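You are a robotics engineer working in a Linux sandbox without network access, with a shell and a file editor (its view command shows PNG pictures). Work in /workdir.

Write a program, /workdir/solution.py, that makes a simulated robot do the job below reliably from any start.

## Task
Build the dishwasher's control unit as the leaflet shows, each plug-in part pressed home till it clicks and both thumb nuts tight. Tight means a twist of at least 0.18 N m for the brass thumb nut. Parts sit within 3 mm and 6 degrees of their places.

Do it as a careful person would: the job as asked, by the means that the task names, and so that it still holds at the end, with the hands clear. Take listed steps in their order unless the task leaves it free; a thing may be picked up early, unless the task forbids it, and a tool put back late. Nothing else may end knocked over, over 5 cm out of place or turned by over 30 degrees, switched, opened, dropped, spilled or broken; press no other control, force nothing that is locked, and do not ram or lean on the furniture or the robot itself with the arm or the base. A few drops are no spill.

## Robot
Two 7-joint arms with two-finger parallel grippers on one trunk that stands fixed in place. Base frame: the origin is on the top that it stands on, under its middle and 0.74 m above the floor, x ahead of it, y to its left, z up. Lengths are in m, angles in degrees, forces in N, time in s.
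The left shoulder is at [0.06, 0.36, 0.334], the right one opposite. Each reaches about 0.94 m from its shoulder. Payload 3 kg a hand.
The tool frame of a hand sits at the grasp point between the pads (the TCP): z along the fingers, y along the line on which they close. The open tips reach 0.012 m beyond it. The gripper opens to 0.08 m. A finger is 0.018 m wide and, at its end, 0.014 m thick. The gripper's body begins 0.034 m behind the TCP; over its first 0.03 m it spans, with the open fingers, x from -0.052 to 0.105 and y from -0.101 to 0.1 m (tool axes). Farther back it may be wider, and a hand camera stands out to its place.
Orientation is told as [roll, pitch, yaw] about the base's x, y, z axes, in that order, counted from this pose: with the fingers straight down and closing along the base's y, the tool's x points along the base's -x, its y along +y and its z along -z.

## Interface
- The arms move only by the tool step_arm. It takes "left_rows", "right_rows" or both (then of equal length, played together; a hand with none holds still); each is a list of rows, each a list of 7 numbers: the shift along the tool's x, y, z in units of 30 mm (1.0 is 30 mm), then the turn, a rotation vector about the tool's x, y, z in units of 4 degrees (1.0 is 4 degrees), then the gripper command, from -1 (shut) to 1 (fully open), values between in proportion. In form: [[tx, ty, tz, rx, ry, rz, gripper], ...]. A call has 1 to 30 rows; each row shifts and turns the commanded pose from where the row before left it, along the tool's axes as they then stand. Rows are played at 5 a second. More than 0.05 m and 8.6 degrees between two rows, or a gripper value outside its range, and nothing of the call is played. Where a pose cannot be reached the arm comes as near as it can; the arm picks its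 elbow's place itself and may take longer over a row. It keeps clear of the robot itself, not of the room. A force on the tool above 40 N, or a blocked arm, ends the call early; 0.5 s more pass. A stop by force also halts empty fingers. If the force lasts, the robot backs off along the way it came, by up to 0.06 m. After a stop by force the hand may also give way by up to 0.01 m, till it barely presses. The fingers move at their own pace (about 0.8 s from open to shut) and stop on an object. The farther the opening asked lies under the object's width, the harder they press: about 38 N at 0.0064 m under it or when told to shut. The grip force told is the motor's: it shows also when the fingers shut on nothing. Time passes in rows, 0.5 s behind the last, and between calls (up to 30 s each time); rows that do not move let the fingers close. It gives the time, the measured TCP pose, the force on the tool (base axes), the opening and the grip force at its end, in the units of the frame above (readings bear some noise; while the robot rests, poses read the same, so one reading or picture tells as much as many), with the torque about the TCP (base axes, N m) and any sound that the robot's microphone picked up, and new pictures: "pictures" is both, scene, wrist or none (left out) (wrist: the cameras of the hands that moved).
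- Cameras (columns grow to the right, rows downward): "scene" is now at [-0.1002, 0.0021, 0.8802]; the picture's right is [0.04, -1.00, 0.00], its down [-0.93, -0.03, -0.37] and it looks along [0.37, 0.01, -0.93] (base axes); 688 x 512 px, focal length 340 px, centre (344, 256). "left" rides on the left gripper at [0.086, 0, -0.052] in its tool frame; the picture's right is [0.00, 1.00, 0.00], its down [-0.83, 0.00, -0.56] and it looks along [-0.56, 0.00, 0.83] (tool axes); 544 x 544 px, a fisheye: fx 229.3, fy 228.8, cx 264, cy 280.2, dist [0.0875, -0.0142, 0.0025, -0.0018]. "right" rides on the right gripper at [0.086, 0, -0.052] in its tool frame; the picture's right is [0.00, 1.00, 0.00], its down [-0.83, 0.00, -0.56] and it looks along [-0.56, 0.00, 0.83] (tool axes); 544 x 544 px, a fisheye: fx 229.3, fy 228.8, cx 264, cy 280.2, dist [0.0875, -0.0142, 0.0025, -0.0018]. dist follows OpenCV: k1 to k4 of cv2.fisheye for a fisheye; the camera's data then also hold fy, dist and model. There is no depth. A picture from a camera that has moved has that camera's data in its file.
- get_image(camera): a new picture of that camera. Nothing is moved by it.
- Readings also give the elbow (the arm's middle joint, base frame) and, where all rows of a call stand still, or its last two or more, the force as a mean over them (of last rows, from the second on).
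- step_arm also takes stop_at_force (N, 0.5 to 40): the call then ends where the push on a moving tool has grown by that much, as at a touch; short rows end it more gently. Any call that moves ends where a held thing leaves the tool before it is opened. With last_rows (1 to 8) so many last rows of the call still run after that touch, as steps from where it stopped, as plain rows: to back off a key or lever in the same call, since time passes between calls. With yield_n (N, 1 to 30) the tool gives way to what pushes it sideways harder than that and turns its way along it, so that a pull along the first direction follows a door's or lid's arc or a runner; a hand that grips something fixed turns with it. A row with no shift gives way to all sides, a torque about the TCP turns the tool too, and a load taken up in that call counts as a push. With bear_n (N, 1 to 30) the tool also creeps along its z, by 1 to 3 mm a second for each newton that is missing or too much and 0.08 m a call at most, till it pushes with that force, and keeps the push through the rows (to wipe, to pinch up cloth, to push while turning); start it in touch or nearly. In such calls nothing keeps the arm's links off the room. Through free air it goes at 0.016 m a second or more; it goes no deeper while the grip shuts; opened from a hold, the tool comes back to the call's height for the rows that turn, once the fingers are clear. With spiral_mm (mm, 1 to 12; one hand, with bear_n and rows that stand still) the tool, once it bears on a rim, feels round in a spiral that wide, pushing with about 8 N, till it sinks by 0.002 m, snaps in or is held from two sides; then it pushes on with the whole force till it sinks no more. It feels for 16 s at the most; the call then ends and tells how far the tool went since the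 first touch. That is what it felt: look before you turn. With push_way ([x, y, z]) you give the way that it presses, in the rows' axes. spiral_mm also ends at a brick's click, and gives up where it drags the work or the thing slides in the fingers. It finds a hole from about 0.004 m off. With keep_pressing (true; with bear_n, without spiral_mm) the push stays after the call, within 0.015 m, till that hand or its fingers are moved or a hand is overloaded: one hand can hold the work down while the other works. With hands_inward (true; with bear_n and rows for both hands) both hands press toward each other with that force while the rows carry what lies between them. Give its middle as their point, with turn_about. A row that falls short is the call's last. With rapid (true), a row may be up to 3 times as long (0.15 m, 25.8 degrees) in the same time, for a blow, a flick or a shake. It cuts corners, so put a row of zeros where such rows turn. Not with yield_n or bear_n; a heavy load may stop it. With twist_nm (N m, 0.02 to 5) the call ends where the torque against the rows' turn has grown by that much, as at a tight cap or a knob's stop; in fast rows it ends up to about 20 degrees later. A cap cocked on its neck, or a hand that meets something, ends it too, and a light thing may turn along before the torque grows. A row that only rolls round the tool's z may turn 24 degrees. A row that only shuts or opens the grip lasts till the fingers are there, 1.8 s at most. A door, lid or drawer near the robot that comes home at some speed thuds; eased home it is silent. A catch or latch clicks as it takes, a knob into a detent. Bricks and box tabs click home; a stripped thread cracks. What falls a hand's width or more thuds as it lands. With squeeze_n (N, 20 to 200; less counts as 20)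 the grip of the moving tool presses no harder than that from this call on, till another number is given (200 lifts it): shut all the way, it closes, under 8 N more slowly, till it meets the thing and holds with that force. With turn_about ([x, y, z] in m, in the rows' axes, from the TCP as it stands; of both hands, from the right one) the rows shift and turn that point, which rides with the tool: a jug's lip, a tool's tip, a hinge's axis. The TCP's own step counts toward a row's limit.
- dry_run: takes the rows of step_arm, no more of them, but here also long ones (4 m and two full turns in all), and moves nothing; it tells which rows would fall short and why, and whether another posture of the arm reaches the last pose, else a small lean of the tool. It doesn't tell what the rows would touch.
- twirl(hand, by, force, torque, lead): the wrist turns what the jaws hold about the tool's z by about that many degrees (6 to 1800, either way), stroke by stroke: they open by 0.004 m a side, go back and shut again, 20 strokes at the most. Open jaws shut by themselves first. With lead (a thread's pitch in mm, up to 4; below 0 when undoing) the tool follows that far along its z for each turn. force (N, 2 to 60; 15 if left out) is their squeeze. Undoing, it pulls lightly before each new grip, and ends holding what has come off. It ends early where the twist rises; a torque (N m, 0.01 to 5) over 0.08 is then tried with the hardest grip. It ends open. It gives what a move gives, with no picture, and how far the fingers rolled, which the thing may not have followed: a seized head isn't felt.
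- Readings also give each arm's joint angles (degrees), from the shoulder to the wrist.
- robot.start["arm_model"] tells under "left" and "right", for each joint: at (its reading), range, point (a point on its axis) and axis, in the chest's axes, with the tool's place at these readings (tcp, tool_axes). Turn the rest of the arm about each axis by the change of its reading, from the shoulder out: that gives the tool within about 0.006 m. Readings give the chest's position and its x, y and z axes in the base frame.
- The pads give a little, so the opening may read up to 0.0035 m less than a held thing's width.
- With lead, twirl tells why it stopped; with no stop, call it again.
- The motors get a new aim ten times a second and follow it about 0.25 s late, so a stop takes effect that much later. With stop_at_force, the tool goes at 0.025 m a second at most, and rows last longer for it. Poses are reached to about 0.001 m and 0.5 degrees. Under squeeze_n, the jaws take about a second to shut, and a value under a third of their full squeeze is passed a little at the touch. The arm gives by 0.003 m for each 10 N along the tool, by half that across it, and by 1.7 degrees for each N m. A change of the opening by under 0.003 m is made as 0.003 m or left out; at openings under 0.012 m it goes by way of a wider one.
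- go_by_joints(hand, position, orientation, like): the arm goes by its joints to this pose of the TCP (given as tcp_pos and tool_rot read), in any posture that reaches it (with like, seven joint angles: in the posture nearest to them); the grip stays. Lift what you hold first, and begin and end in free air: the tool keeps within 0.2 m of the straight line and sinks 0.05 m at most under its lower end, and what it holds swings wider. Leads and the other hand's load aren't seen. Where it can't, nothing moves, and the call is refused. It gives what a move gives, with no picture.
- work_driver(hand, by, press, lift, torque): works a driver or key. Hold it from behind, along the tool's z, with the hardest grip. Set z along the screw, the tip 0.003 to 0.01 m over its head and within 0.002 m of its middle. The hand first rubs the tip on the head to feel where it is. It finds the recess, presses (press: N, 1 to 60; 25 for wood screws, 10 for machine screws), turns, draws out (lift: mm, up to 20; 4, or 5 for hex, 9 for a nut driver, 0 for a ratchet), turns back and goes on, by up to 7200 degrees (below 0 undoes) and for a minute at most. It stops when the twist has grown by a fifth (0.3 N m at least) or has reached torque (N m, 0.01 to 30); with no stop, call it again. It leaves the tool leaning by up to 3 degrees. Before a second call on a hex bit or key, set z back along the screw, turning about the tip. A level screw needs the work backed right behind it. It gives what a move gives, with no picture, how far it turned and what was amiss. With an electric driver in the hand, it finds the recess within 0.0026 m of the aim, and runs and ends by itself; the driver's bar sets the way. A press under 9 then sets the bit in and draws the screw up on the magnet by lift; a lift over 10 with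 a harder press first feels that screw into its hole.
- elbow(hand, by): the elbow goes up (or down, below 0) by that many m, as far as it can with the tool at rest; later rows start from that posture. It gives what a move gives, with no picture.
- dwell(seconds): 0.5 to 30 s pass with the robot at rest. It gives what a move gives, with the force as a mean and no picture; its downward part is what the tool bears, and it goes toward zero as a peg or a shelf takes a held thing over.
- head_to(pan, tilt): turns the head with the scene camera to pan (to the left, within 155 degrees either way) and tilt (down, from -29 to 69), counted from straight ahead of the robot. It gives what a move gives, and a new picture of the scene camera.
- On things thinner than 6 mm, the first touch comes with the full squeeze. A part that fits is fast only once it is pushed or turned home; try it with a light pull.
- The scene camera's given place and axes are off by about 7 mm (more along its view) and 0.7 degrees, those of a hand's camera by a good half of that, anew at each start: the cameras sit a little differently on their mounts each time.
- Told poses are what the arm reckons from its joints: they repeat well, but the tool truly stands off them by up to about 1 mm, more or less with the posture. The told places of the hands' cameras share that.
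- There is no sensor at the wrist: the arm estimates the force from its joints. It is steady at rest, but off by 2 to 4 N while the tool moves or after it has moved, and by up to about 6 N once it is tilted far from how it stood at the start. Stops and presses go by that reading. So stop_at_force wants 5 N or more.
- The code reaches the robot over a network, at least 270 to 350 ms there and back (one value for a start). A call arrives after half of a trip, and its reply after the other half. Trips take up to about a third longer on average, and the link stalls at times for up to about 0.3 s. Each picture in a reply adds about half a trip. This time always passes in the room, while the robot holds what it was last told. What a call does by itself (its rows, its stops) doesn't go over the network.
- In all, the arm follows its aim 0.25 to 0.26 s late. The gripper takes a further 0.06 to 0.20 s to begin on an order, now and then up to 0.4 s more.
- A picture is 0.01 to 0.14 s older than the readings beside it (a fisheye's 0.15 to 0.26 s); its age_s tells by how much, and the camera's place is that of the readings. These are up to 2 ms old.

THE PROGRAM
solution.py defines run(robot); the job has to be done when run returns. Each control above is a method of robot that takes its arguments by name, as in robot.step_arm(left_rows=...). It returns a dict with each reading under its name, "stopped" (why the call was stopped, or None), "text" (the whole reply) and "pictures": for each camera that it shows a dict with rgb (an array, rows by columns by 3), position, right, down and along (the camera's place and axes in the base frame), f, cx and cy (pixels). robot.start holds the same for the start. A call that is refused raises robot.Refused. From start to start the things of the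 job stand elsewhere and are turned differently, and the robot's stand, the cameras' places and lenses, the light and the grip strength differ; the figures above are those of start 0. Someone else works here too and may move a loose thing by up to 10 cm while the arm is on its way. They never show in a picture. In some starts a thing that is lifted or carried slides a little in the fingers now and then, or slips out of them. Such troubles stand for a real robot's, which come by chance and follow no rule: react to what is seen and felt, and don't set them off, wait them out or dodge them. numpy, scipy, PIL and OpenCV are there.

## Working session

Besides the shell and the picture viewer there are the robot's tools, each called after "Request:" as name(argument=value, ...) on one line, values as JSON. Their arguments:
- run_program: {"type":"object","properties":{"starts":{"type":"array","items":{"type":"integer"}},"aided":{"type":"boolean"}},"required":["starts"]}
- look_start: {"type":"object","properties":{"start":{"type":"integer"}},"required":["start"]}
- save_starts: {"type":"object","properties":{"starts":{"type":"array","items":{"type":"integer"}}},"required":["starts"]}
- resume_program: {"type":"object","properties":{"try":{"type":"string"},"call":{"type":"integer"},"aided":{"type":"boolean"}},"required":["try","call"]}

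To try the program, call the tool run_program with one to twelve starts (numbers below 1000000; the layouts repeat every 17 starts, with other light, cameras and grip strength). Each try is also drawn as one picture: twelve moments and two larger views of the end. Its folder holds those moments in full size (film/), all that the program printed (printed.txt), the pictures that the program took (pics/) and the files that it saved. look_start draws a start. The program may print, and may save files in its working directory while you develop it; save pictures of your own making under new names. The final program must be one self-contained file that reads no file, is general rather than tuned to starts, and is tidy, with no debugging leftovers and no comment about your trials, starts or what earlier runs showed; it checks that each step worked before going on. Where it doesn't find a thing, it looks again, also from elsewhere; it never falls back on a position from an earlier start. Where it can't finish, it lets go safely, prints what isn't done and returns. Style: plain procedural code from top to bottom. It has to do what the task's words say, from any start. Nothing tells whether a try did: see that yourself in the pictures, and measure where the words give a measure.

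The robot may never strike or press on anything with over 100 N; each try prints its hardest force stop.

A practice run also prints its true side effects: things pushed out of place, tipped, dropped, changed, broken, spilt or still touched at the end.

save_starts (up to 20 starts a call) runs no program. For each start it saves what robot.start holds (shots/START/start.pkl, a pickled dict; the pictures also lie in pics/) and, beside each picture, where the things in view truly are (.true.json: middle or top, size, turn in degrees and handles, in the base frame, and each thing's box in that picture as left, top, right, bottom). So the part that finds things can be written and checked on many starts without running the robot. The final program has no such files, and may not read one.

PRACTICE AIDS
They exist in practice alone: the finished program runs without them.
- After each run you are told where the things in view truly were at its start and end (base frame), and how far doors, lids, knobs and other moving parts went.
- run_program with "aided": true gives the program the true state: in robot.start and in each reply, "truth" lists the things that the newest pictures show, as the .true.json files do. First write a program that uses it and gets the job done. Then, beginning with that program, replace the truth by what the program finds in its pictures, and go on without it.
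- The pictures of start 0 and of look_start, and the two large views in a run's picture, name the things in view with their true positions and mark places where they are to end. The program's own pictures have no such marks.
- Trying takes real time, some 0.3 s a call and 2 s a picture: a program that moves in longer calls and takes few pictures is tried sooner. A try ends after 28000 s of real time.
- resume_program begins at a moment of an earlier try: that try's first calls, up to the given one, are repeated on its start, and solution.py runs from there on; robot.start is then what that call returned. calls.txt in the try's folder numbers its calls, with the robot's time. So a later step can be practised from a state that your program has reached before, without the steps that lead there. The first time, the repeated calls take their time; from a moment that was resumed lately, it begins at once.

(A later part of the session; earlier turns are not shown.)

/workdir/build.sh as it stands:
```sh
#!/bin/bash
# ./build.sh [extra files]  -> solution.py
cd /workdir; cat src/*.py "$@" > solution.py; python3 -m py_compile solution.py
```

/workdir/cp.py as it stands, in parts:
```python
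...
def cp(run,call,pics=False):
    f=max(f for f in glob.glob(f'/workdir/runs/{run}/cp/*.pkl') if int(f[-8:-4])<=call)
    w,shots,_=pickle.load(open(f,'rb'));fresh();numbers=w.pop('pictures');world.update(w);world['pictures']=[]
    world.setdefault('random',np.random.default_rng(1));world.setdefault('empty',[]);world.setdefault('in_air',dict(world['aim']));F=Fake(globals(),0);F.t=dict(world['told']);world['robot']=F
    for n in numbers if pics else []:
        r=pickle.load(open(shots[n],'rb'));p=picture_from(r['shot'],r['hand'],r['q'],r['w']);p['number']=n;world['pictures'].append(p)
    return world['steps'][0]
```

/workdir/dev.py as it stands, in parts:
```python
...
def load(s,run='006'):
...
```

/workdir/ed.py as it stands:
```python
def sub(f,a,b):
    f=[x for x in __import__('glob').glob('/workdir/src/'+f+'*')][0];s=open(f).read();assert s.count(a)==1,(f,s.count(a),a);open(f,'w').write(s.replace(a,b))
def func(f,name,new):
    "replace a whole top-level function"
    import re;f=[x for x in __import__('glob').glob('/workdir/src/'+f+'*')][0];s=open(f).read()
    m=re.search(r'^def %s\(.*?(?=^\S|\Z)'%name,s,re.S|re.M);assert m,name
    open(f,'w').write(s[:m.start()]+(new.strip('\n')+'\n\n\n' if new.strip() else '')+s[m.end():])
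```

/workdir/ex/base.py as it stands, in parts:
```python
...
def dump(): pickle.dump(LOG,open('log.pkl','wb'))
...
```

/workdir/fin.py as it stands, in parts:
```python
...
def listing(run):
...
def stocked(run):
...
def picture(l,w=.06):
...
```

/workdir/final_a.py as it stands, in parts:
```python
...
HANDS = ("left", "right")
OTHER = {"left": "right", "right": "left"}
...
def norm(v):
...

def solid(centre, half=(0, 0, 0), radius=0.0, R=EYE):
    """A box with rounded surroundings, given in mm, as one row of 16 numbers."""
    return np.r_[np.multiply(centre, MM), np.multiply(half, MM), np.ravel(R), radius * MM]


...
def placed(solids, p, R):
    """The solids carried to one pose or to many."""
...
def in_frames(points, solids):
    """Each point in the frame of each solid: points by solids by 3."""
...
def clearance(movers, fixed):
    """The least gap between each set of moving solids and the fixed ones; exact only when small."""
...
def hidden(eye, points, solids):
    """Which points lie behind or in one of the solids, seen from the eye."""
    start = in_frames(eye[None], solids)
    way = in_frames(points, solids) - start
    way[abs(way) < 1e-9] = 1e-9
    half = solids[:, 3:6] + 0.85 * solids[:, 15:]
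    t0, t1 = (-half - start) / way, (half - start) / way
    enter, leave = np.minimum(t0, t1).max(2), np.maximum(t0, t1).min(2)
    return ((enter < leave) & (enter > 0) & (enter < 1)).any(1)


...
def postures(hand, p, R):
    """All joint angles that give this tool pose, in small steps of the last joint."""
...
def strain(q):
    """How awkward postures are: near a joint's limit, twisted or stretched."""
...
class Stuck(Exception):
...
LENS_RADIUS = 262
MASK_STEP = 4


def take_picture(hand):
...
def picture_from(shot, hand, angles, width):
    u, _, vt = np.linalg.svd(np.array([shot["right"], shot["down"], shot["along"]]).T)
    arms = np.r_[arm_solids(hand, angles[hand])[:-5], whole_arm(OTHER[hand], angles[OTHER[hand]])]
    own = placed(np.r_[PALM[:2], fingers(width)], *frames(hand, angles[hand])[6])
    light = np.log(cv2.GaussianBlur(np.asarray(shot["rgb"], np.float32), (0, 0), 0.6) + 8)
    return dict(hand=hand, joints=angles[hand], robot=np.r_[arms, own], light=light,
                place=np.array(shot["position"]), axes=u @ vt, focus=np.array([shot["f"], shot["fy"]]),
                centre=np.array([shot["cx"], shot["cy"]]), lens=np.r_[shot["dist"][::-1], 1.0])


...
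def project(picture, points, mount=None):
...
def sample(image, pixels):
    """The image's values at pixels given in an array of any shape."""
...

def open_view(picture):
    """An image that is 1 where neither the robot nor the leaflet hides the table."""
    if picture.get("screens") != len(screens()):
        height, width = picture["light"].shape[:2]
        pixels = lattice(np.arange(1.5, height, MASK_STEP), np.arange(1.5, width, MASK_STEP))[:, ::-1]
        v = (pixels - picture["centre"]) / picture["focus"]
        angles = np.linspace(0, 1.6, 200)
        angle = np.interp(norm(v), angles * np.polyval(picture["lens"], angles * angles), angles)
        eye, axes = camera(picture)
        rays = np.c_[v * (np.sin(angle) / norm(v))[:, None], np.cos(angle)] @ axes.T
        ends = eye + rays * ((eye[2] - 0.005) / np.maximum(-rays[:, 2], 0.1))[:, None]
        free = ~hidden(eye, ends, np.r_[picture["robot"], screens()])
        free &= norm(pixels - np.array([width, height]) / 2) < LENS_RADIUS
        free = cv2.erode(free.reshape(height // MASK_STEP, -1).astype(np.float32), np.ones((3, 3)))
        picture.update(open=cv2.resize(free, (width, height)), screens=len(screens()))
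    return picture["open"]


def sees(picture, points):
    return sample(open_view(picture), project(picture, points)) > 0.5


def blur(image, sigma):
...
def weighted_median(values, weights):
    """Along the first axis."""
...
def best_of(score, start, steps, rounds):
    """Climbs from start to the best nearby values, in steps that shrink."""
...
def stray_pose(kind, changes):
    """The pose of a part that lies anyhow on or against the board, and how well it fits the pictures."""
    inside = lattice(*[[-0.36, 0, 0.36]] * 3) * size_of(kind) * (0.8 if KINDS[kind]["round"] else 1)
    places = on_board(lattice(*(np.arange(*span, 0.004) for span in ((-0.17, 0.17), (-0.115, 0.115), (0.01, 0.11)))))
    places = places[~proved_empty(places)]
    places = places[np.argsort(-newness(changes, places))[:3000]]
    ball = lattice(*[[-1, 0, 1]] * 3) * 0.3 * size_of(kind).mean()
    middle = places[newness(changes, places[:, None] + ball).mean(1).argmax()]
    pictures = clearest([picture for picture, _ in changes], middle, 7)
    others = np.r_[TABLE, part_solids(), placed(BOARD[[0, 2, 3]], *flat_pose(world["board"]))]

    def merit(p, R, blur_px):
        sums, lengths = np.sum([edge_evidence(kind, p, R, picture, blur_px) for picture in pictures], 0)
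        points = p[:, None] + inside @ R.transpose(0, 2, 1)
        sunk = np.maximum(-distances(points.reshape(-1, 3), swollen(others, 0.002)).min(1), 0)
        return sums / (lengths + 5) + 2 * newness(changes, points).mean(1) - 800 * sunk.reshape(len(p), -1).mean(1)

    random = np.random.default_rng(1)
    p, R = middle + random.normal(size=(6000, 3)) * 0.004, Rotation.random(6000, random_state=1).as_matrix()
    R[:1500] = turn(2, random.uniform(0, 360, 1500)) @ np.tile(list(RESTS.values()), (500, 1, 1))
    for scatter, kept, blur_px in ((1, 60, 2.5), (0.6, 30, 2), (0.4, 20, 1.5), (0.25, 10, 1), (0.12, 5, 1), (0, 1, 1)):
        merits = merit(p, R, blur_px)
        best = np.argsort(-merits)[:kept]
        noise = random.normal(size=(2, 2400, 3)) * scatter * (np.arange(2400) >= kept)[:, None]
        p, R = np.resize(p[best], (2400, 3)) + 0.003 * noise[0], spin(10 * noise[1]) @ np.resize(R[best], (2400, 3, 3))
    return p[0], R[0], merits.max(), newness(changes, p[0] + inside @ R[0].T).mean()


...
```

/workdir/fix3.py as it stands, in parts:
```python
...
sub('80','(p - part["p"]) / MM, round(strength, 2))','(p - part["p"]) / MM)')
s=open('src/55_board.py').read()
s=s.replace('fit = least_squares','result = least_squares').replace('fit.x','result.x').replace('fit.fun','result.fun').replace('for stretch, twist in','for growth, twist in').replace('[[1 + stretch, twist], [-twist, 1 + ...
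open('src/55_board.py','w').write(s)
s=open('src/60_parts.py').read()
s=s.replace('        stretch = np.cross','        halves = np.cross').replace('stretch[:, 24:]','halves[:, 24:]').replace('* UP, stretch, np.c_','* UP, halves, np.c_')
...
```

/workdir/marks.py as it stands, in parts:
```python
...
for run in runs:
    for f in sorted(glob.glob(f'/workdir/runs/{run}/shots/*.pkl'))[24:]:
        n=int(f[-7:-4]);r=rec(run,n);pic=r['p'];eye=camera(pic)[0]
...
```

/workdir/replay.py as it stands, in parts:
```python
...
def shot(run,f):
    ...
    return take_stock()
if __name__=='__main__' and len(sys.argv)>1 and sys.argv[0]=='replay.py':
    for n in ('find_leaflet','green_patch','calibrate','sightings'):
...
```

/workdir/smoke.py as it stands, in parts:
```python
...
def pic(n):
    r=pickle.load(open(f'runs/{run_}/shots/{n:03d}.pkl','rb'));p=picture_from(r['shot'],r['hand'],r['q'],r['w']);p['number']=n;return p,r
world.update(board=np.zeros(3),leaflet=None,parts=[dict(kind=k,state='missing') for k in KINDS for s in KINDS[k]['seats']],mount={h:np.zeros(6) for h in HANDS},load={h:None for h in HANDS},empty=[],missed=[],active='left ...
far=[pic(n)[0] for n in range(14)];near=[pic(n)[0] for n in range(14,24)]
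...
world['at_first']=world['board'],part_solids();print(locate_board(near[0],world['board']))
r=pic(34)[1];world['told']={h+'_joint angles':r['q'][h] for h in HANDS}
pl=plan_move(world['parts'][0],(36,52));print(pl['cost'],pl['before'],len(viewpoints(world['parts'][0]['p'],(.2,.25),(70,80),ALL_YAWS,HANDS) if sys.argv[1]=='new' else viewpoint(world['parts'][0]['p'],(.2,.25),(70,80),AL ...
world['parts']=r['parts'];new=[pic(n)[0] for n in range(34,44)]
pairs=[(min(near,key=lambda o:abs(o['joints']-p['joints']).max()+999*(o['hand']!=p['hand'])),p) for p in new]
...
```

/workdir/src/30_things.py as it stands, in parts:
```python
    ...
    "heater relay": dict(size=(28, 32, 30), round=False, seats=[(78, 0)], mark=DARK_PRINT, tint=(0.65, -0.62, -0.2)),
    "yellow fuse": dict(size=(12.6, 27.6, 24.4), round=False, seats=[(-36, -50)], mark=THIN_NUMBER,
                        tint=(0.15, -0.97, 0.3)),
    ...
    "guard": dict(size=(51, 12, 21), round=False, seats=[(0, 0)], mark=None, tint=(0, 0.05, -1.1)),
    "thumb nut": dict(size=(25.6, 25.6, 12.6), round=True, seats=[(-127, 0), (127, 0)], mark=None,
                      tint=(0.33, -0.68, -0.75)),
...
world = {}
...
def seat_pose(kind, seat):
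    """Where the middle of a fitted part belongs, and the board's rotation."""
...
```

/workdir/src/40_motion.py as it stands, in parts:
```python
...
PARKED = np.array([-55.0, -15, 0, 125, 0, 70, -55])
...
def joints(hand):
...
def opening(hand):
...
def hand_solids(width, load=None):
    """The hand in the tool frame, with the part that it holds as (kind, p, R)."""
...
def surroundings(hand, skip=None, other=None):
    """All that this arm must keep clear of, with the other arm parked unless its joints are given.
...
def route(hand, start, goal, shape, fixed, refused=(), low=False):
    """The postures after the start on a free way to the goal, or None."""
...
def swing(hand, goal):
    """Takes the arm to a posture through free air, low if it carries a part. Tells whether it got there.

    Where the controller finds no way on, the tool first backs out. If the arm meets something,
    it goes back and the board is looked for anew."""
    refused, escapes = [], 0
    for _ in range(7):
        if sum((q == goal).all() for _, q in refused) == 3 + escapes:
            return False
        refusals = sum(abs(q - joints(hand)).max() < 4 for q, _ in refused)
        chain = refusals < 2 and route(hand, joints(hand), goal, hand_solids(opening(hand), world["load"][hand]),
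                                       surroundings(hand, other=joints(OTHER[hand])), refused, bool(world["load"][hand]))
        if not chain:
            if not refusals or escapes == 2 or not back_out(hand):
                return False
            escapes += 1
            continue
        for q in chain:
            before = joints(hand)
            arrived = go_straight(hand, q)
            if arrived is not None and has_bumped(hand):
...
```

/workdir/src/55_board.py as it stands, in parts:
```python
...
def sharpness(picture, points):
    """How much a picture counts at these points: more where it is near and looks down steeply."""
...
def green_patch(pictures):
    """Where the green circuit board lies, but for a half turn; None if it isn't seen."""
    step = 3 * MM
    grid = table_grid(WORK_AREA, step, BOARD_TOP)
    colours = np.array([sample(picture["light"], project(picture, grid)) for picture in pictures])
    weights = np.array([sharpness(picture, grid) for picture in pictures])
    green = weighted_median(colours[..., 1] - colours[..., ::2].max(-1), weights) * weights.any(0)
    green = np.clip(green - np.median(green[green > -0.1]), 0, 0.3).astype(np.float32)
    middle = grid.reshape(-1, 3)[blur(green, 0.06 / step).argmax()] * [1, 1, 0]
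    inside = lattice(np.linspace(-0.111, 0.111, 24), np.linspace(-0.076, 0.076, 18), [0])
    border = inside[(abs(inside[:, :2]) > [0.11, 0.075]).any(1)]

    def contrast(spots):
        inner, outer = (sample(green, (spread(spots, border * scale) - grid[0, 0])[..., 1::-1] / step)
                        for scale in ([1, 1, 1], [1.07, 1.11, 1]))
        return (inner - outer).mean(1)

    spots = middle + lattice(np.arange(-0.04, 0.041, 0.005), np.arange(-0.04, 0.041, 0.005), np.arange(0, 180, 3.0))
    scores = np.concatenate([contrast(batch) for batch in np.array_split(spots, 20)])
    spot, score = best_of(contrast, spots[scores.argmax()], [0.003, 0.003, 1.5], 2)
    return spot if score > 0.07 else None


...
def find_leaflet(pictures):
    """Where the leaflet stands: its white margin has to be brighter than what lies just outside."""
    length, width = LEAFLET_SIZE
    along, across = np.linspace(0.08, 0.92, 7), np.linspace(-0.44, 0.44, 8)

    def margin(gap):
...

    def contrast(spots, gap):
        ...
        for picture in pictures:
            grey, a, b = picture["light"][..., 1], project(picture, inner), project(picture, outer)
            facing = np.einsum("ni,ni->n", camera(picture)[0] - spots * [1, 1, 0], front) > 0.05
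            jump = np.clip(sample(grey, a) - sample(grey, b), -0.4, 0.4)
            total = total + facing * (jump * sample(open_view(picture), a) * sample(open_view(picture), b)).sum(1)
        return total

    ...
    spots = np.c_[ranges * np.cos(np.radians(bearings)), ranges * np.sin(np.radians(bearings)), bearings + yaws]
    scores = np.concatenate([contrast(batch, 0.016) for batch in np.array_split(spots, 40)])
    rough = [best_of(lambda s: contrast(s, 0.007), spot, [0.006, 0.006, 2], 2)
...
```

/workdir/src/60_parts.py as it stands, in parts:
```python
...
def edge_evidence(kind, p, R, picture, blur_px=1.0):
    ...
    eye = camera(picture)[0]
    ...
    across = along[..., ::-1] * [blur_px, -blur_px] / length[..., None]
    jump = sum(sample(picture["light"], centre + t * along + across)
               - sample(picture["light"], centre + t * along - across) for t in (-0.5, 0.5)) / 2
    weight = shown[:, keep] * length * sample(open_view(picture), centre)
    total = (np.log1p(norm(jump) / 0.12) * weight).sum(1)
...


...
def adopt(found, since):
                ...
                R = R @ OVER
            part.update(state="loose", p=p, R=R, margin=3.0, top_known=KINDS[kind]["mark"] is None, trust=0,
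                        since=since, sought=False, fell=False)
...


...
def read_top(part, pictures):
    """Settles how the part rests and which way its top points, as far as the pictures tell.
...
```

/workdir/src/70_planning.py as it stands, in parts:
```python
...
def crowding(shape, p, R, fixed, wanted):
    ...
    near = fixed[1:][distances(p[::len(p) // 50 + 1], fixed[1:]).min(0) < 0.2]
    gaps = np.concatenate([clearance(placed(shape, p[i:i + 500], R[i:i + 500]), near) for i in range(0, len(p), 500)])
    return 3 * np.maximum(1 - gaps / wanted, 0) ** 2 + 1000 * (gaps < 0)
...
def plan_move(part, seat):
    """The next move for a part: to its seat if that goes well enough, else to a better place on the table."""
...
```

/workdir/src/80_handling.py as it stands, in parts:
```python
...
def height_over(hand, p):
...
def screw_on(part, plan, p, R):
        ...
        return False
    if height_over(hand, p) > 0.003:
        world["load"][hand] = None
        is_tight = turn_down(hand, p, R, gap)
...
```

```bash
cd /workdir; export OMP_NUM_THREADS=1
cat > fix5.py <<'EOF'
from ed import *
import re
for f in ('55_board','60_parts','62_astray'):
    s=open(f'src/{f}.py').read().replace('sample(picture["light"], ','light(picture, ').replace('sample(open_view(picture), ','openness(picture, ');open(f'src/{f}.py','w').write(s)
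sub('55','''            grey, a, b = picture["light"][..., 1], project(picture, inner), project(picture, outer)''','''            a, b = project(picture, inner), project(picture, outer)''')
sub('55','np.clip(sample(grey, a) - sample(grey, b), -0.4, 0.4)','np.clip(light(picture, a) - light(picture, b), -0.4, 0.4)[..., 1]')
sub('60','''    jump = sum(light(picture, centre + t * along + across)
               - light(picture, centre + t * along - across) for t in (-0.5, 0.5)) / 2
''','''    jump = sum(light(picture, centre + t * along + across) - light(picture, centre + t * along - across)
               for t in (-0.5, 0.5)) / 2
''')
sub('50','MASK_STEP = 4\n','MASK_STEP = 4\nLIGHT_LEVELS = 8192\n')
sub('50','''    light = np.log(cv2.GaussianBlur(np.asarray(shot["rgb"], np.float32), (0, 0), 0.6) + 8)
''','''    levels = (np.log(blur(np.asarray(shot["rgb"], np.float32), 0.6) + 8) * LIGHT_LEVELS).astype(np.uint16)
''')
sub('50','light=light,','levels=levels,')
sub('50','picture["light"].shape','picture["levels"].shape')
sub('50','''def open_view(picture):
    """An image that is 1 where neither the robot nor the leaflet hides the table."""''','''def light(picture, pixels):
    """The logarithms of red, green and blue at these pixels."""
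    return sample(picture["levels"], pixels) / np.float32(LIGHT_LEVELS)


def open_view(picture):
    """A coarse image that is 1 where neither the robot nor the leaflet hides the table."""''')
sub('50','picture.update(open=cv2.resize(free, (width, height)), screens','picture.update(open=free, screens')
sub('50','''def sees(picture, points):
    return sample(open_view(picture), project(picture, points)) > 0.5
''','''def openness(picture, pixels):
    return sample(open_view(picture), (pixels + 0.5) / MASK_STEP - 0.5)


def sees(picture, points):
    return openness(picture, project(picture, points)) > 0.5
''')
sub('55','''    colours = np.array([light(picture, project(picture, grid)) for picture in pictures])
    weights = np.array([sharpness(picture, grid) for picture in pictures])
    green = weighted_median(colours[..., 1] - colours[..., ::2].max(-1), weights) * weights.any(0)
''','''    colours = (light(picture, project(picture, grid)) for picture in pictures)
    greens = np.array([colour[..., 1] - colour[..., ::2].max(-1) for colour in colours])
    weights = np.array([sharpness(picture, grid) for picture in pictures], np.float32)
    green = weighted_median(greens, weights) * weights.any(0)
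''')
sub('40','''    refused, escapes = [], 0
    for _ in range(7):''','''    refused, escapes = [], 0
    for _ in range(9):''')
sub('40','''        chain = refusals < 2 and route(hand, joints(hand), goal, hand_solids(opening(hand), world["load"][hand]),
                                       surroundings(hand, other=joints(OTHER[hand])), refused, bool(world["load"][hand]))
''','''        shape, fixed = hand_solids(opening(hand), world["load"][hand]), surroundings(hand, other=joints(OTHER[hand]))
        chain = refusals < 3 and route(hand, joints(hand), goal, shape, fixed, refused, bool(world["load"][hand]))
''')
EOF
python3 fix5.py; python3 replay.py 022_start30 & (python3 final.py; /usr/bin/env python3 - <<'EOF'
import sys,resource
sys.argv=['','new'];exec(open('/workdir/smoke.py').read().replace("np.zeros(6) for h in HANDS},","np.zeros(6) for h in HANDS},"));print(resource.getrusage(0).ru_maxrss//1024)
EOF
); wait; cat /tmp/o.txt
```

```text
2184 lines; longest 120
[ 0.5218 -0.0272  0.9   ] [  0.1775   0.0155 102.    ] True [  0.1801   0.0114 281.9854]
[ 5.5333 -0.3507  0.1817] 0
[  0.1804   0.0114 281.9973]
1.5169415781816542 [ 61.5881  25.9217  10.0529 123.8273  -8.5504  30.8792  48.    ] 23
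(array([ 0.1461, -0.0591,  0.023 ]), np.float64(1.999762358506894))
501
start 100
find_leaflet 7.2s peak MB 268
green_patch 3.3s peak MB 303
calibrate 7.4s peak MB 324
find_leaflet 7.0s peak MB 324
sightings 20.0s peak MB 344
True [  0.283  -0.045 268.523] []
[ 0.5218 -0.0272  0.9   ] [  0.1775   0.0155 102.    ] True [  0.1801   0.0114 281.9854]
[ 5.5334 -0.351   0.1817] 0
[  0.1804   0.0114 281.9975]
1.5169413910818805 [ 61.5881  25.9217  10.0529 123.8273  -8.5504  30.8792  48.    ] 23
(array([ 0.1459, -0.0591,  0.023 ]), np.float64(1.9995518323897818))
```

```bash
cd /workdir; export OMP_NUM_THREADS=1
cat > fix6.py <<'EOF'
from ed import *
sub('10','def solid(centre,','''def in_batches(function, size, *arrays):
    """The function's results for these arrays, worked out for so many rows at a time to save memory."""
    return np.concatenate([function(*(array[i:i + size] for array in arrays))
                           for i in range(0, max(len(arrays[0]), 1), size)])


def solid(centre,''')
sub('55','np.concatenate([contrast(batch, 0.016) for batch in np.array_split(spots, 40)])','in_batches(lambda batch: contrast(batch, 0.016), 1000, spots)')
sub('55','''    scores = np.concatenate([contrast(batch) for batch in np.array_split(spots, 20)])
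    spot, score = best_of(contrast, spots[scores.argmax()], [0.003, 0.003, 1.5], 2)''','''    spot, score = best_of(contrast, spots[in_batches(contrast, 1000, spots).argmax()], [0.003, 0.003, 1.5], 2)''')
sub('10','''    start = in_frames(eye[None], solids)
''','''    if len(points) > 2000:
        return in_batches(lambda batch: hidden(eye, batch, solids), 2000, points)
    start = in_frames(eye[None], solids)
''')
sub('62','merits = merit(p, R, blur_px)','merits = in_batches(lambda *pose: merit(*pose, blur_px), 400, p, R)')
sub('70','np.concatenate([clearance(placed(shape, p[i:i + 500], R[i:i + 500]), near) for i in range(0, len(p), 500)])','in_batches(lambda *pose: clearance(placed(shape, *pose), near), 400, p, R)')
EOF
python3 fix6.py; python3 replay.py 022_start30 & (python3 final.py; /usr/bin/env python3 - <<'EOF'
import sys,resource
sys.argv=['','new'];exec(open('/workdir/smoke.py').read().replace("r=pic(34)[1]","print(resource.getrusage(0).ru_maxrss//1024);r=pic(34)[1]").replace("world['parts']=r['parts']","print(resource.getrusage(0).ru_maxrss//1024);world['parts']=r['parts']"));print(resource.getrusage(0).ru_maxrss//1024)
EOF
); wait
```

```text
2191 lines; longest 120
start 101
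find_leaflet 5.1s peak MB 152
green_patch 2.0s peak MB 198
calibrate 4.6s peak MB 210
find_leaflet 4.2s peak MB 210
sightings 12.2s peak MB 254
True [  0.283  -0.045 268.523] []
[ 0.5218 -0.0272  0.9   ] [  0.1775   0.0155 102.    ] True [  0.1801   0.0114 281.9854]
[ 5.5333 -0.3507  0.1817] 0
[  0.1804   0.0114 281.9973]
249
1.5169415781816542 [ 61.5881  25.9217  10.0529 123.8273  -8.5504  30.8792  48.    ] 23
249
(array([ 0.1461, -0.0591,  0.023 ]), np.float64(1.999762358506894))
249
```

```bash
cd /workdir; export OMP_NUM_THREADS=1
cat > mkcp.py <<'EOF'
"a dev checkpoint for a moment of a final-file run"
exec(open('/workdir/fin.py').read())
import os
def mkcp(run,done,board,active,edit=None):
    stocked(run);L=listing(run);shots={}
    os.makedirs(f'/workdir/runs/{run}/shots',exist_ok=True);os.makedirs(f'/workdir/runs/{run}/cp',exist_ok=True)
    for l in L[14:24]:
        fn=f'/workdir/runs/{run}/shots/{l["k"]:03d}.pkl';shots[l['k']]=fn
        h=l['hand'];Q=postures(h,l['p'],l['R']);q=Q[strain(Q).argmin()]
        pickle.dump(dict(shot=shot(0,l['f']),hand=h,q={h:q,OTHER[h]:PARKED},w=.08),open(fn,'wb'))
    b=world['board'];world['board']=np.array([board[0],board[1],b[2]+(board[2]-b[2]+90)%180-90])
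    for p in world['parts']: p.setdefault('trust',0)
    for k,seat in world['steps'][:done]:
        part=[p for p in world['parts'] if p['kind']==k and p['state']!='fitted'][0];p,R=seat_pose(k,seat);part.update(state='fitted',p=p,R=R,margin=.3)
    world['steps']=world['steps'][done:];world.update(active=active,taken=1000)
    for p in world['parts']: p['since']=1000
    if edit: edit()
    return shots
def write(run,shots,call):
    w={k:v for k,v in world.items() if k not in('aim','in_air','grip')};pickle.dump((w,shots,call),open(f'/workdir/runs/{run}/cp/{call:04d}.pkl','wb'))
if __name__=='__main__':
    def e():
        n=min((p for p in world['parts'] if p['kind']=='thumb nut'),key=lambda p:norm(p['p']-[.315,-.187,0]));n['p']=np.array([.376,-.256,.0063])
    s=mkcp('022_start32',14,(.312,.003,-90),'left',e);write('022_start32',s,917)
    n=[p for p in world['parts'] if p['kind']=='thumb nut'];print([p['p'] for p in n])
    part=min(n,key=lambda p:norm(p['p']-[.376,-.256,0]));part['R']=OVER@part['R']
    for _ in range(4):
        t=time.time();pl=plan_move(part,world['steps'][0][1]);print(pl['hand'],pl['final'],pl['rough'],round(pl['cost'],1),pl['goal'][0],pl['goal'][1][:,2],pl['load'][1],'%.0fs'%(time.time()-t))
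        part['p'],part['R']=pl['goal']
        if pl['final']: break
    s=mkcp('022_start43',7,(.299,.08,-91),'left');write('022_start43',s,351)
    part=[p for p in world['parts'] if p['kind']=='yellow fuse'][0];L=listing('022_start43')
    o=read_top(part,[picture(L[k]) for k in (75,76)]);print(part['p'],part['R'][:,2],part['top_known'],[(round(x['score'],2),round(x['marked'],2)) for x in o[:4]])
    pl=plan_move(part,world['steps'][0][1]);print(pl['hand'],pl['final'],round(pl['cost'],1),pl['before'],pl['after'],pl['goal'][0])
EOF
python3 mkcp.py
```

```text
[array([ 0.437, -0.291,  0.006]), array([ 0.376, -0.256,  0.006])]
left False False 3.4 [0.365 0.3   0.013] [-0.866 -0.5   -0.   ] [0.    0.    0.013] 11s
right False False 4.6 [0.29  0.3   0.006] [-0. -0.  1.] [-0.008  0.     0.012] 1s
right True False 1.8 [0.312 0.13  0.073] [0. 0. 1.] [0.    0.    0.009] 0s
[ 0.143 -0.13   0.006] [-0.98  -0.199 -0.   ] True [(np.float64(5.03), np.float64(0.43)), (np.float64(4.28), np.float64(-0.32)), (np.float64(3.49), np.float64(0.0)), (np.float64(2.73), np.float64(-0.75))]
right False 8.2 [  -1.54   -44.159   98.545  162.064 -136.212  -12.406 -134.   ] [  5.866  19.167  15.868 142.201  39.908  65.032  20.   ] [ 0.315 -0.125  0.012]
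```

```bash
cd /workdir; echo '{"resume":"022_start32/cp/0917.pkl","count":1,"until":3000}' > cfg.json; ./build.sh ex/devlog.py
```

```text
(no output)
```

Request:
resume_program(try="022_start32", call=917)

```text
start 32: the program ran to its end; ended at 2351 s after 67 calls; force stops 0; side effects: none; picture: runs/023_start32/film.png
truly, at the start (base frame, m): control board chassis middle [0.321, -0.001, 0.042], turned -89.0 degrees; spacer post middle [0.153, 0.199, 0.026], turned 119.0 degrees; spacer post middle [0.399, 0.403, 0.026], turned 140.0 degrees; splash guard middle [0.465, -0.02, 0.012], turned -89.0 degrees; small relay middle [0.306, 0.302, 0.01], turned -169.0 degrees; small relay middle [0.395, 0.188, 0.01], turned 70.0 degrees; small relay middle [0.273, 0.361, 0.01], turned 111.0 degrees; heater relay middle [0.176, 0.068, 0.016], turned 122.0 degrees; red fuse plug middle [0.35, -0.305, 0.007], turned -116.0 degrees; yellow fuse plug middle [0.16, -0.138, 0.007], turned 144.0 degrees; white jumper middle [0.204, -0.187, 0.008], turned -13.0 degrees; blue jumper middle [0.402, -0.239, 0.008], turned 71.0 degrees; program module middle [0.474, 0.287, 0.008], turned 179.0 degrees; capacitor can middle [0.128, -0.042, 0.014], turned -157.0 degrees; round buzzer middle [0.246, -0.332, 0.01], turned -157.0 degrees; brass thumb nut middle [0.315, -0.187, 0.007], turned -72.0 degrees
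truly, at the end (base frame, m): 
The thumb nut doesn't take the thread; it will be turned over.
The thumb nut didn't get to its place; putting it aside for another try.
Fitted the thumb nut at 2344 s.
Not done: thumb nut
t 2351.3 cpu 6
```

```bash
cd /workdir; cut -c1-190 runs/023_start32/log.txt | grep -v "go_by\| pic " 
```

```text
   # checkpoint call 917 cpu 1 [('thumb nut', (-127, 0))]
   # plan thumb nut (-127, 0) [ 0.376 -0.256  0.006] [0. 0. 1.] ('left', True, False, (2.4))
919 2040s step_ l (1, 0.04)  p 376.0,-255.5,80.4 r -0.1,0.1,15.0 F 2,1,-1 T 0.13,0.05,-0.20 w 42.0  
   # refit [-0.6 -0.6  0. ]
921 2043s step_ l (2, 0.04) stop_a=7.0 p 376.4,-255.6,54.1 r 0.0,0.1,15.0 F 2,-1,0 T 0.22,0.17,-0.07 w 42.0  
922 2046s step_ l (13, 0.04) stop_a=7.0 p 375.8,-256.1,15.3 r -0.1,0.1,15.0 F 1,-1,2 T 0.23,0.21,-0.04 w 42.0  
923 2048s step_ l (1, -1.0)  p 375.8,-256.1,15.3 r -0.1,0.1,15.0 F 1,-1,2 T 0.24,0.20,-0.03 w 24.6  
924 2050s step_ l (6, -1.0)  p 376.6,-254.9,80.5 r 0.0,0.1,15.0 F 2,-0,-3 T 0.13,0.25,-0.22 w 24.6  
   # board [ 1.411 -0.452 -0.756]
927 2055s step_ l (1, -1.0)  p 315.7,129.8,121.6 r 0.1,0.0,-15.7 F 1,0,-1 T 0.02,0.16,-0.10 w 23.7  
928 2057s step_ l (2, -1.0) stop_a=7.0 p 315.7,130.0,107.9 r 0.1,-0.1,-15.7 F -0,-1,1 T 0.08,0.00,-0.05 w 23.7  
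929 2059s step_ l (19, -1.0) stop_a=7.0 p 315.9,129.3,101.1 r 0.1,-0.1,-15.7 F 0,0,1 T 0.09,0.10,-0.08 w 23.7 STOP: stopped in row 7 touch 
   # first stop [ 0.331 -0.101 18.798]
930 2064s step_ l (7, -1.0) bear_n=14.0 push_w=[0.001745328365898309, -0.001745325707611866, 0.9999969538288952] spiral=4 p 313.9,129.6,84.7 r 0.0,-0.3,-15.6 F 1,0,-0 T -0.10,0.17,0.03 w 23.
   # spiral [-1.669  0.199  2.398]
   # spiral [-1.669  0.199  2.398]
931 2066s step_ l (4, -1.0)  p 313.5,129.6,121.5 r 0.0,-0.3,-15.6 F 1,1,-2 T -0.02,0.15,-0.27 w 23.7  
   # put back True
933 2070s step_ l (1, -1.0)  p 376.5,-256.0,80.8 r -0.1,0.2,14.9 F 3,-0,-1 T 0.07,0.29,-0.19 w 23.7  
934 2073s step_ l (3, -1.0) stop_a=7.0 p 376.0,-256.4,27.5 r -0.1,0.2,14.9 F 3,-1,-1 T 0.19,0.35,0.03 w 23.7  
935 2076s step_ l (13, -1.0) stop_a=5 p 375.9,-256.4,16.7 r -0.1,0.2,14.9 F 2,0,2 T 0.23,0.27,-0.04 w 23.7 STOP: stopped in row 11 touch 
   # down [0.006 0.051 1.399]
936 2078s step_ l (1, -0.11)  p 375.8,-256.4,16.6 r -0.1,0.2,14.9 F 2,0,1 T 0.22,0.27,-0.04 w 35.7  
937 2079s step_ l (3, -0.11)  p 375.7,-256.4,80.3 r -0.1,0.2,14.9 F 2,-1,-0 T 0.22,0.25,-0.27 w 35.7  
   # checkpoint call 938 cpu 3 [('thumb nut', (-127, 0))]
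   # found thumb nut [ 0.376 -0.256  0.006] [ 0.  0. -1.] 1.38
   # plan thumb nut (-127, 0) [ 0.437 -0.291  0.006] [0. 0. 1.] ('right', True, False, (0.8))
954 2112s step_ r (1, 0.04)  p 437.7,-290.9,80.0 r -0.1,0.0,-74.9 F 0,-2,1 T 0.00,-0.13,0.07 w 42.0  
   # refit [-1.35  1.05  0.  ]
956 2114s step_ r (2, 0.04) stop_a=7.0 p 437.4,-290.7,54.4 r -0.1,0.0,-74.9 F 1,-3,1 T 0.24,0.19,-0.01 w 42.0  
957 2119s step_ r (13, 0.04) stop_a=7.0 p 435.1,-289.9,15.1 r -0.1,0.0,-74.9 F -2,-4,0 T 0.34,-0.06,0.21 w 42.0  
958 2120s step_ r (1, -1.0)  p 435.2,-289.9,15.1 r -0.1,0.0,-74.9 F -2,-4,0 T 0.32,-0.08,0.21 w 24.6  
959 2122s step_ r (6, -1.0)  p 436.0,-291.0,80.3 r -0.1,0.0,-74.9 F 0,-3,-1 T -0.08,0.08,0.18 w 24.6  
   # board [ 0.847 -0.044 -0.092]
962 2127s step_ r (1, -1.0)  p 315.0,129.6,121.3 r -0.1,-0.1,14.4 F 0,-2,-0 T 0.07,0.06,0.11 w 24.6  
963 2128s step_ r (2, -1.0) stop_a=7.0 p 314.8,129.7,107.1 r 0.0,-0.1,14.4 F -0,-2,0 T 0.08,-0.16,0.07 w 24.6  
964 2131s step_ r (19, -1.0) stop_a=7.0 p 315.2,130.5,98.4 r -0.1,-0.1,14.4 F 0,-2,0 T 0.41,0.05,0.03 w 24.1 STOP: stopped in row 10 touch 
   # first stop [ 0.203  0.733 16.3  ]
965 2135s step_ r (7, -1.0) bear_n=14.0 push_w=[0.001745328365898309, 0.0017453257076118665, 0.9999969538288952] spiral=4 p 313.8,128.1,88.3 r 0.0,-0.4,14.4 F 1,-1,2 T 0.15,-0.09,0.12 w 24.1
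   # spiral [-1.197 -1.667  6.2  ]
   # spiral [-1.197 -1.667  6.2  ]
966 2176s twirl r  by=540 lead=1.0 torque=0.28 force=30 p 315.0,128.4,86.0 r -0.6,-0.6,13.9 F -0,-3,1 T 0.21,-0.11,-0.09 w 38.2  {'fingers rolled': 540.0, 'strokes': 5}
   # twirl 1.5 0 [ 0.003 -1.367  3.9  ]
967 2178s step_ r (3, -0.06)  p 314.0,128.2,87.0 r 0.0,0.0,29.6 F 1,-3,0 T 0.17,0.15,0.04 w 38.2  
968 2219s twirl r  by=540 lead=1.0 torque=0.28 force=30 p 315.0,128.5,85.1 r -0.8,-0.2,28.6 F 0,-2,0 T 0.19,-0.08,0.10 w 39.3  {'fingers rolled': 540.0, 'strokes': 5}
   # twirl 3.0 0 [ 0.003 -1.267  3.   ]
969 2220s step_ r (1, -0.06)  p 314.0,128.3,84.9 r 0.3,-0.1,29.7 F 1,-2,1 T 0.07,0.03,0.03 w 39.3  
970 2261s twirl r  by=540 lead=1.0 torque=0.28 force=30 p 315.0,128.4,83.0 r 0.2,0.2,29.0 F -0,-2,2 T 0.25,0.13,0.04 w 39.3  {'fingers rolled': 540.0, 'strokes': 5}
   # twirl 4.5 0 [ 0.003 -1.367  0.9  ]
971 2262s step_ r (1, -0.06)  p 314.2,128.4,84.1 r 0.2,0.2,29.5 F 1,-2,-0 T 0.20,0.15,0.08 w 39.3  
972 2304s twirl r  by=540 lead=1.0 torque=0.28 force=30 p 315.2,128.6,82.4 r 0.4,0.4,29.3 F -0,-4,-1 T 0.30,-0.29,0.09 w 39.3  {'fingers rolled': 540.0, 'strokes': 5}
   # twirl 6.0 0 [ 0.203 -1.167  0.3  ]
973 2305s step_ r (1, -0.06)  p 314.1,127.4,82.4 r -0.2,0.1,29.3 F -0,-2,0 T 0.11,-0.11,0.10 w 39.3  
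974 2319s twirl r  by=540 lead=1.0 torque=0.28 force=30 p 313.5,128.1,82.7 r 0.0,0.1,2.4 F -1,-2,1 T 0.28,-0.18,0.12 w 39.3 STOP: the twist at the wrist rose to the torque asked for {'finger
   # twirl 6.1 1 [-1.497 -1.667  0.6  ]
975 2321s step_ r (5, -0.06)  p 313.7,128.5,82.6 r 0.0,0.0,29.3 F -1,-2,2 T 0.23,-0.01,-0.16 w 39.3  
976 2336s twirl r  by=540 lead=1.0 torque=0.28 force=30 p 314.7,127.8,81.3 r 0.0,-0.1,34.6 F 0,-2,-0 T 0.18,0.10,0.22 w 39.3 STOP: the twist at the wrist rose to the torque asked for {'finge
   # twirl 6.2 2 [-0.297 -1.967 -0.8  ]
977 2338s step_ r (1, -0.06)  p 313.1,127.7,82.1 r 0.0,-0.1,29.3 F 1,-3,0 T 0.14,0.05,0.10 w 39.3  
978 2339s step_ r (1, -1.0)  p 313.6,127.5,82.6 r 0.0,-0.1,29.5 F 2,-4,1 T 0.39,0.12,0.08 w 24.6  
979 2342s step_ r (5, -1.0) twist_=0.44800000000000006 p 313.3,128.4,82.4 r 0.0,-0.1,-0.6 F -1,-1,0 T 0.12,-0.16,-0.14 w 24.4  
980 2343s step_ r (1, -0.06)  p 313.3,128.4,82.3 r 0.0,-0.1,-0.7 F -1,-2,0 T 0.06,-0.15,-0.13 w 37.4  
981 2344s step_ r (2, -0.06)  p 313.4,128.0,122.0 r 0.0,-0.1,-0.6 F 1,-2,-0 T 0.05,0.31,-0.02 w 37.4  
   # board [ 0.238  0.257 -0.047]
   # checkpoint call 982 cpu 6 [('thumb nut', (127, 0))]
```

```bash
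cd /workdir; export OMP_NUM_THREADS=1; for f in runs/01[0479]*/log.txt runs/021*/log.txt; do grep -B3 -E "^[0-9]+ [0-9]+s twirl" $f | grep -A1 "# spiral" | grep -B1 twirl | grep spiral; done | sed 's/.*\[//; s/\]//' | awk '{print $3}' | sort -n | tr '\n' ' '
python3 - <<'EOF'
import pickle
from ed import *
sub('80','    if height_over(hand, p) > 0.003:\n        world["load"][hand] = None','    if height_over(hand, p) > 0.0042:\n        world["load"][hand] = None')
w,s,c=pickle.load(open('runs/022_start32/cp/0917.pkl','rb'))
[p for p in w['parts'] if p['kind']=='thumb nut'][0]['state']='gone'
pickle.dump((w,s,c),open('runs/022_start32/cp/0917b.pkl','wb'))
EOF
echo '{"resume":"022_start32/cp/0917b.pkl","count":1,"until":3200}' > cfg.json; ./build.sh ex/devlog.py
```

```text
5.289 5.899 5.999 6.101 6.2 6.3 6.3 6.4 6.403 6.499 6.499 6.5 6.697 6.699 6.7 6.701 6.798 6.799 6.801 6.801 6.803 6.899 6.9 6.903 6.998 7. 7. 13.799 
```

Request:
resume_program(try="022_start32", call=917)

```text
start 32: the program ran to its end; ended at 2489 s after 126 calls; force stops 0; side effects: none; picture: runs/024_start32/film.png
truly, at the start (base frame, m): control board chassis middle [0.321, -0.001, 0.042], turned -89.0 degrees; spacer post middle [0.153, 0.199, 0.026], turned 119.0 degrees; spacer post middle [0.399, 0.403, 0.026], turned 140.0 degrees; splash guard middle [0.465, -0.02, 0.012], turned -89.0 degrees; small relay middle [0.306, 0.302, 0.01], turned -169.0 degrees; small relay middle [0.395, 0.188, 0.01], turned 70.0 degrees; small relay middle [0.273, 0.361, 0.01], turned 111.0 degrees; heater relay middle [0.176, 0.068, 0.016], turned 122.0 degrees; red fuse plug middle [0.35, -0.305, 0.007], turned -116.0 degrees; yellow fuse plug middle [0.16, -0.138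, 0.007], turned 144.0 degrees; white jumper middle [0.204, -0.187, 0.008], turned -13.0 degrees; blue jumper middle [0.402, -0.239, 0.008], turned 71.0 degrees; program module middle [0.474, 0.287, 0.008], turned 179.0 degrees; capacitor can middle [0.128, -0.042, 0.014], turned -157.0 degrees; round buzzer middle [0.246, -0.332, 0.01], turned -157.0 degrees; brass thumb nut middle [0.315, -0.187, 0.007], turned -72.0 degrees
truly, at the end (base frame, m): control board chassis middle [0.314, 0.002, 0.042], turned -91.0 degrees; spacer post middle [0.316, 0.128, 0.038], turned 90.0 degrees; spacer post middle [0.313, -0.124, 0.038], turned 82.0 degrees; splash guard middle [0.314, 0.001, 0.076], turned -90.0 degrees; small relay middle [0.314, 0.03, 0.026], turned 90.0 degrees; small relay middle [0.315, 0.078, 0.026], turned -90.0 degrees; small relay middle [0.314, -0.018, 0.026], turned -91.0 degrees; heater relay middle [0.313, -0.076, 0.028], turned -90.0 degrees; red fuse plug middle [0.265, 0.083, 0.025], turned 88.0 degrees; yellow fuse plug middle [0.265, 0.038, 0.026], turned 90.0 degrees; white jumper middle [0.264, -0.023, 0.028], turned -90.0 degrees; blue jumper middle [0.263, -0.071, 0.028], turned 89.0 degrees; program module middle [0.363, -0.086, 0.029], turned 89.0 degrees; capacitor can middle [0.366, 0.02, 0.034], turned 89.0 degrees; round buzzer middle [0.366, -0.034, 0.022], turned -110.0 degrees; brass thumb nut middle [0.315, 0.128, 0.074], turned -47.0 degrees
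The thumb nut doesn't take the thread; it will be turned over.
The thumb nut didn't get to its place; putting it aside for another try.
Fitted the thumb nut at 2482 s.
Not done: thumb nut
t 2488.8 cpu 30
```

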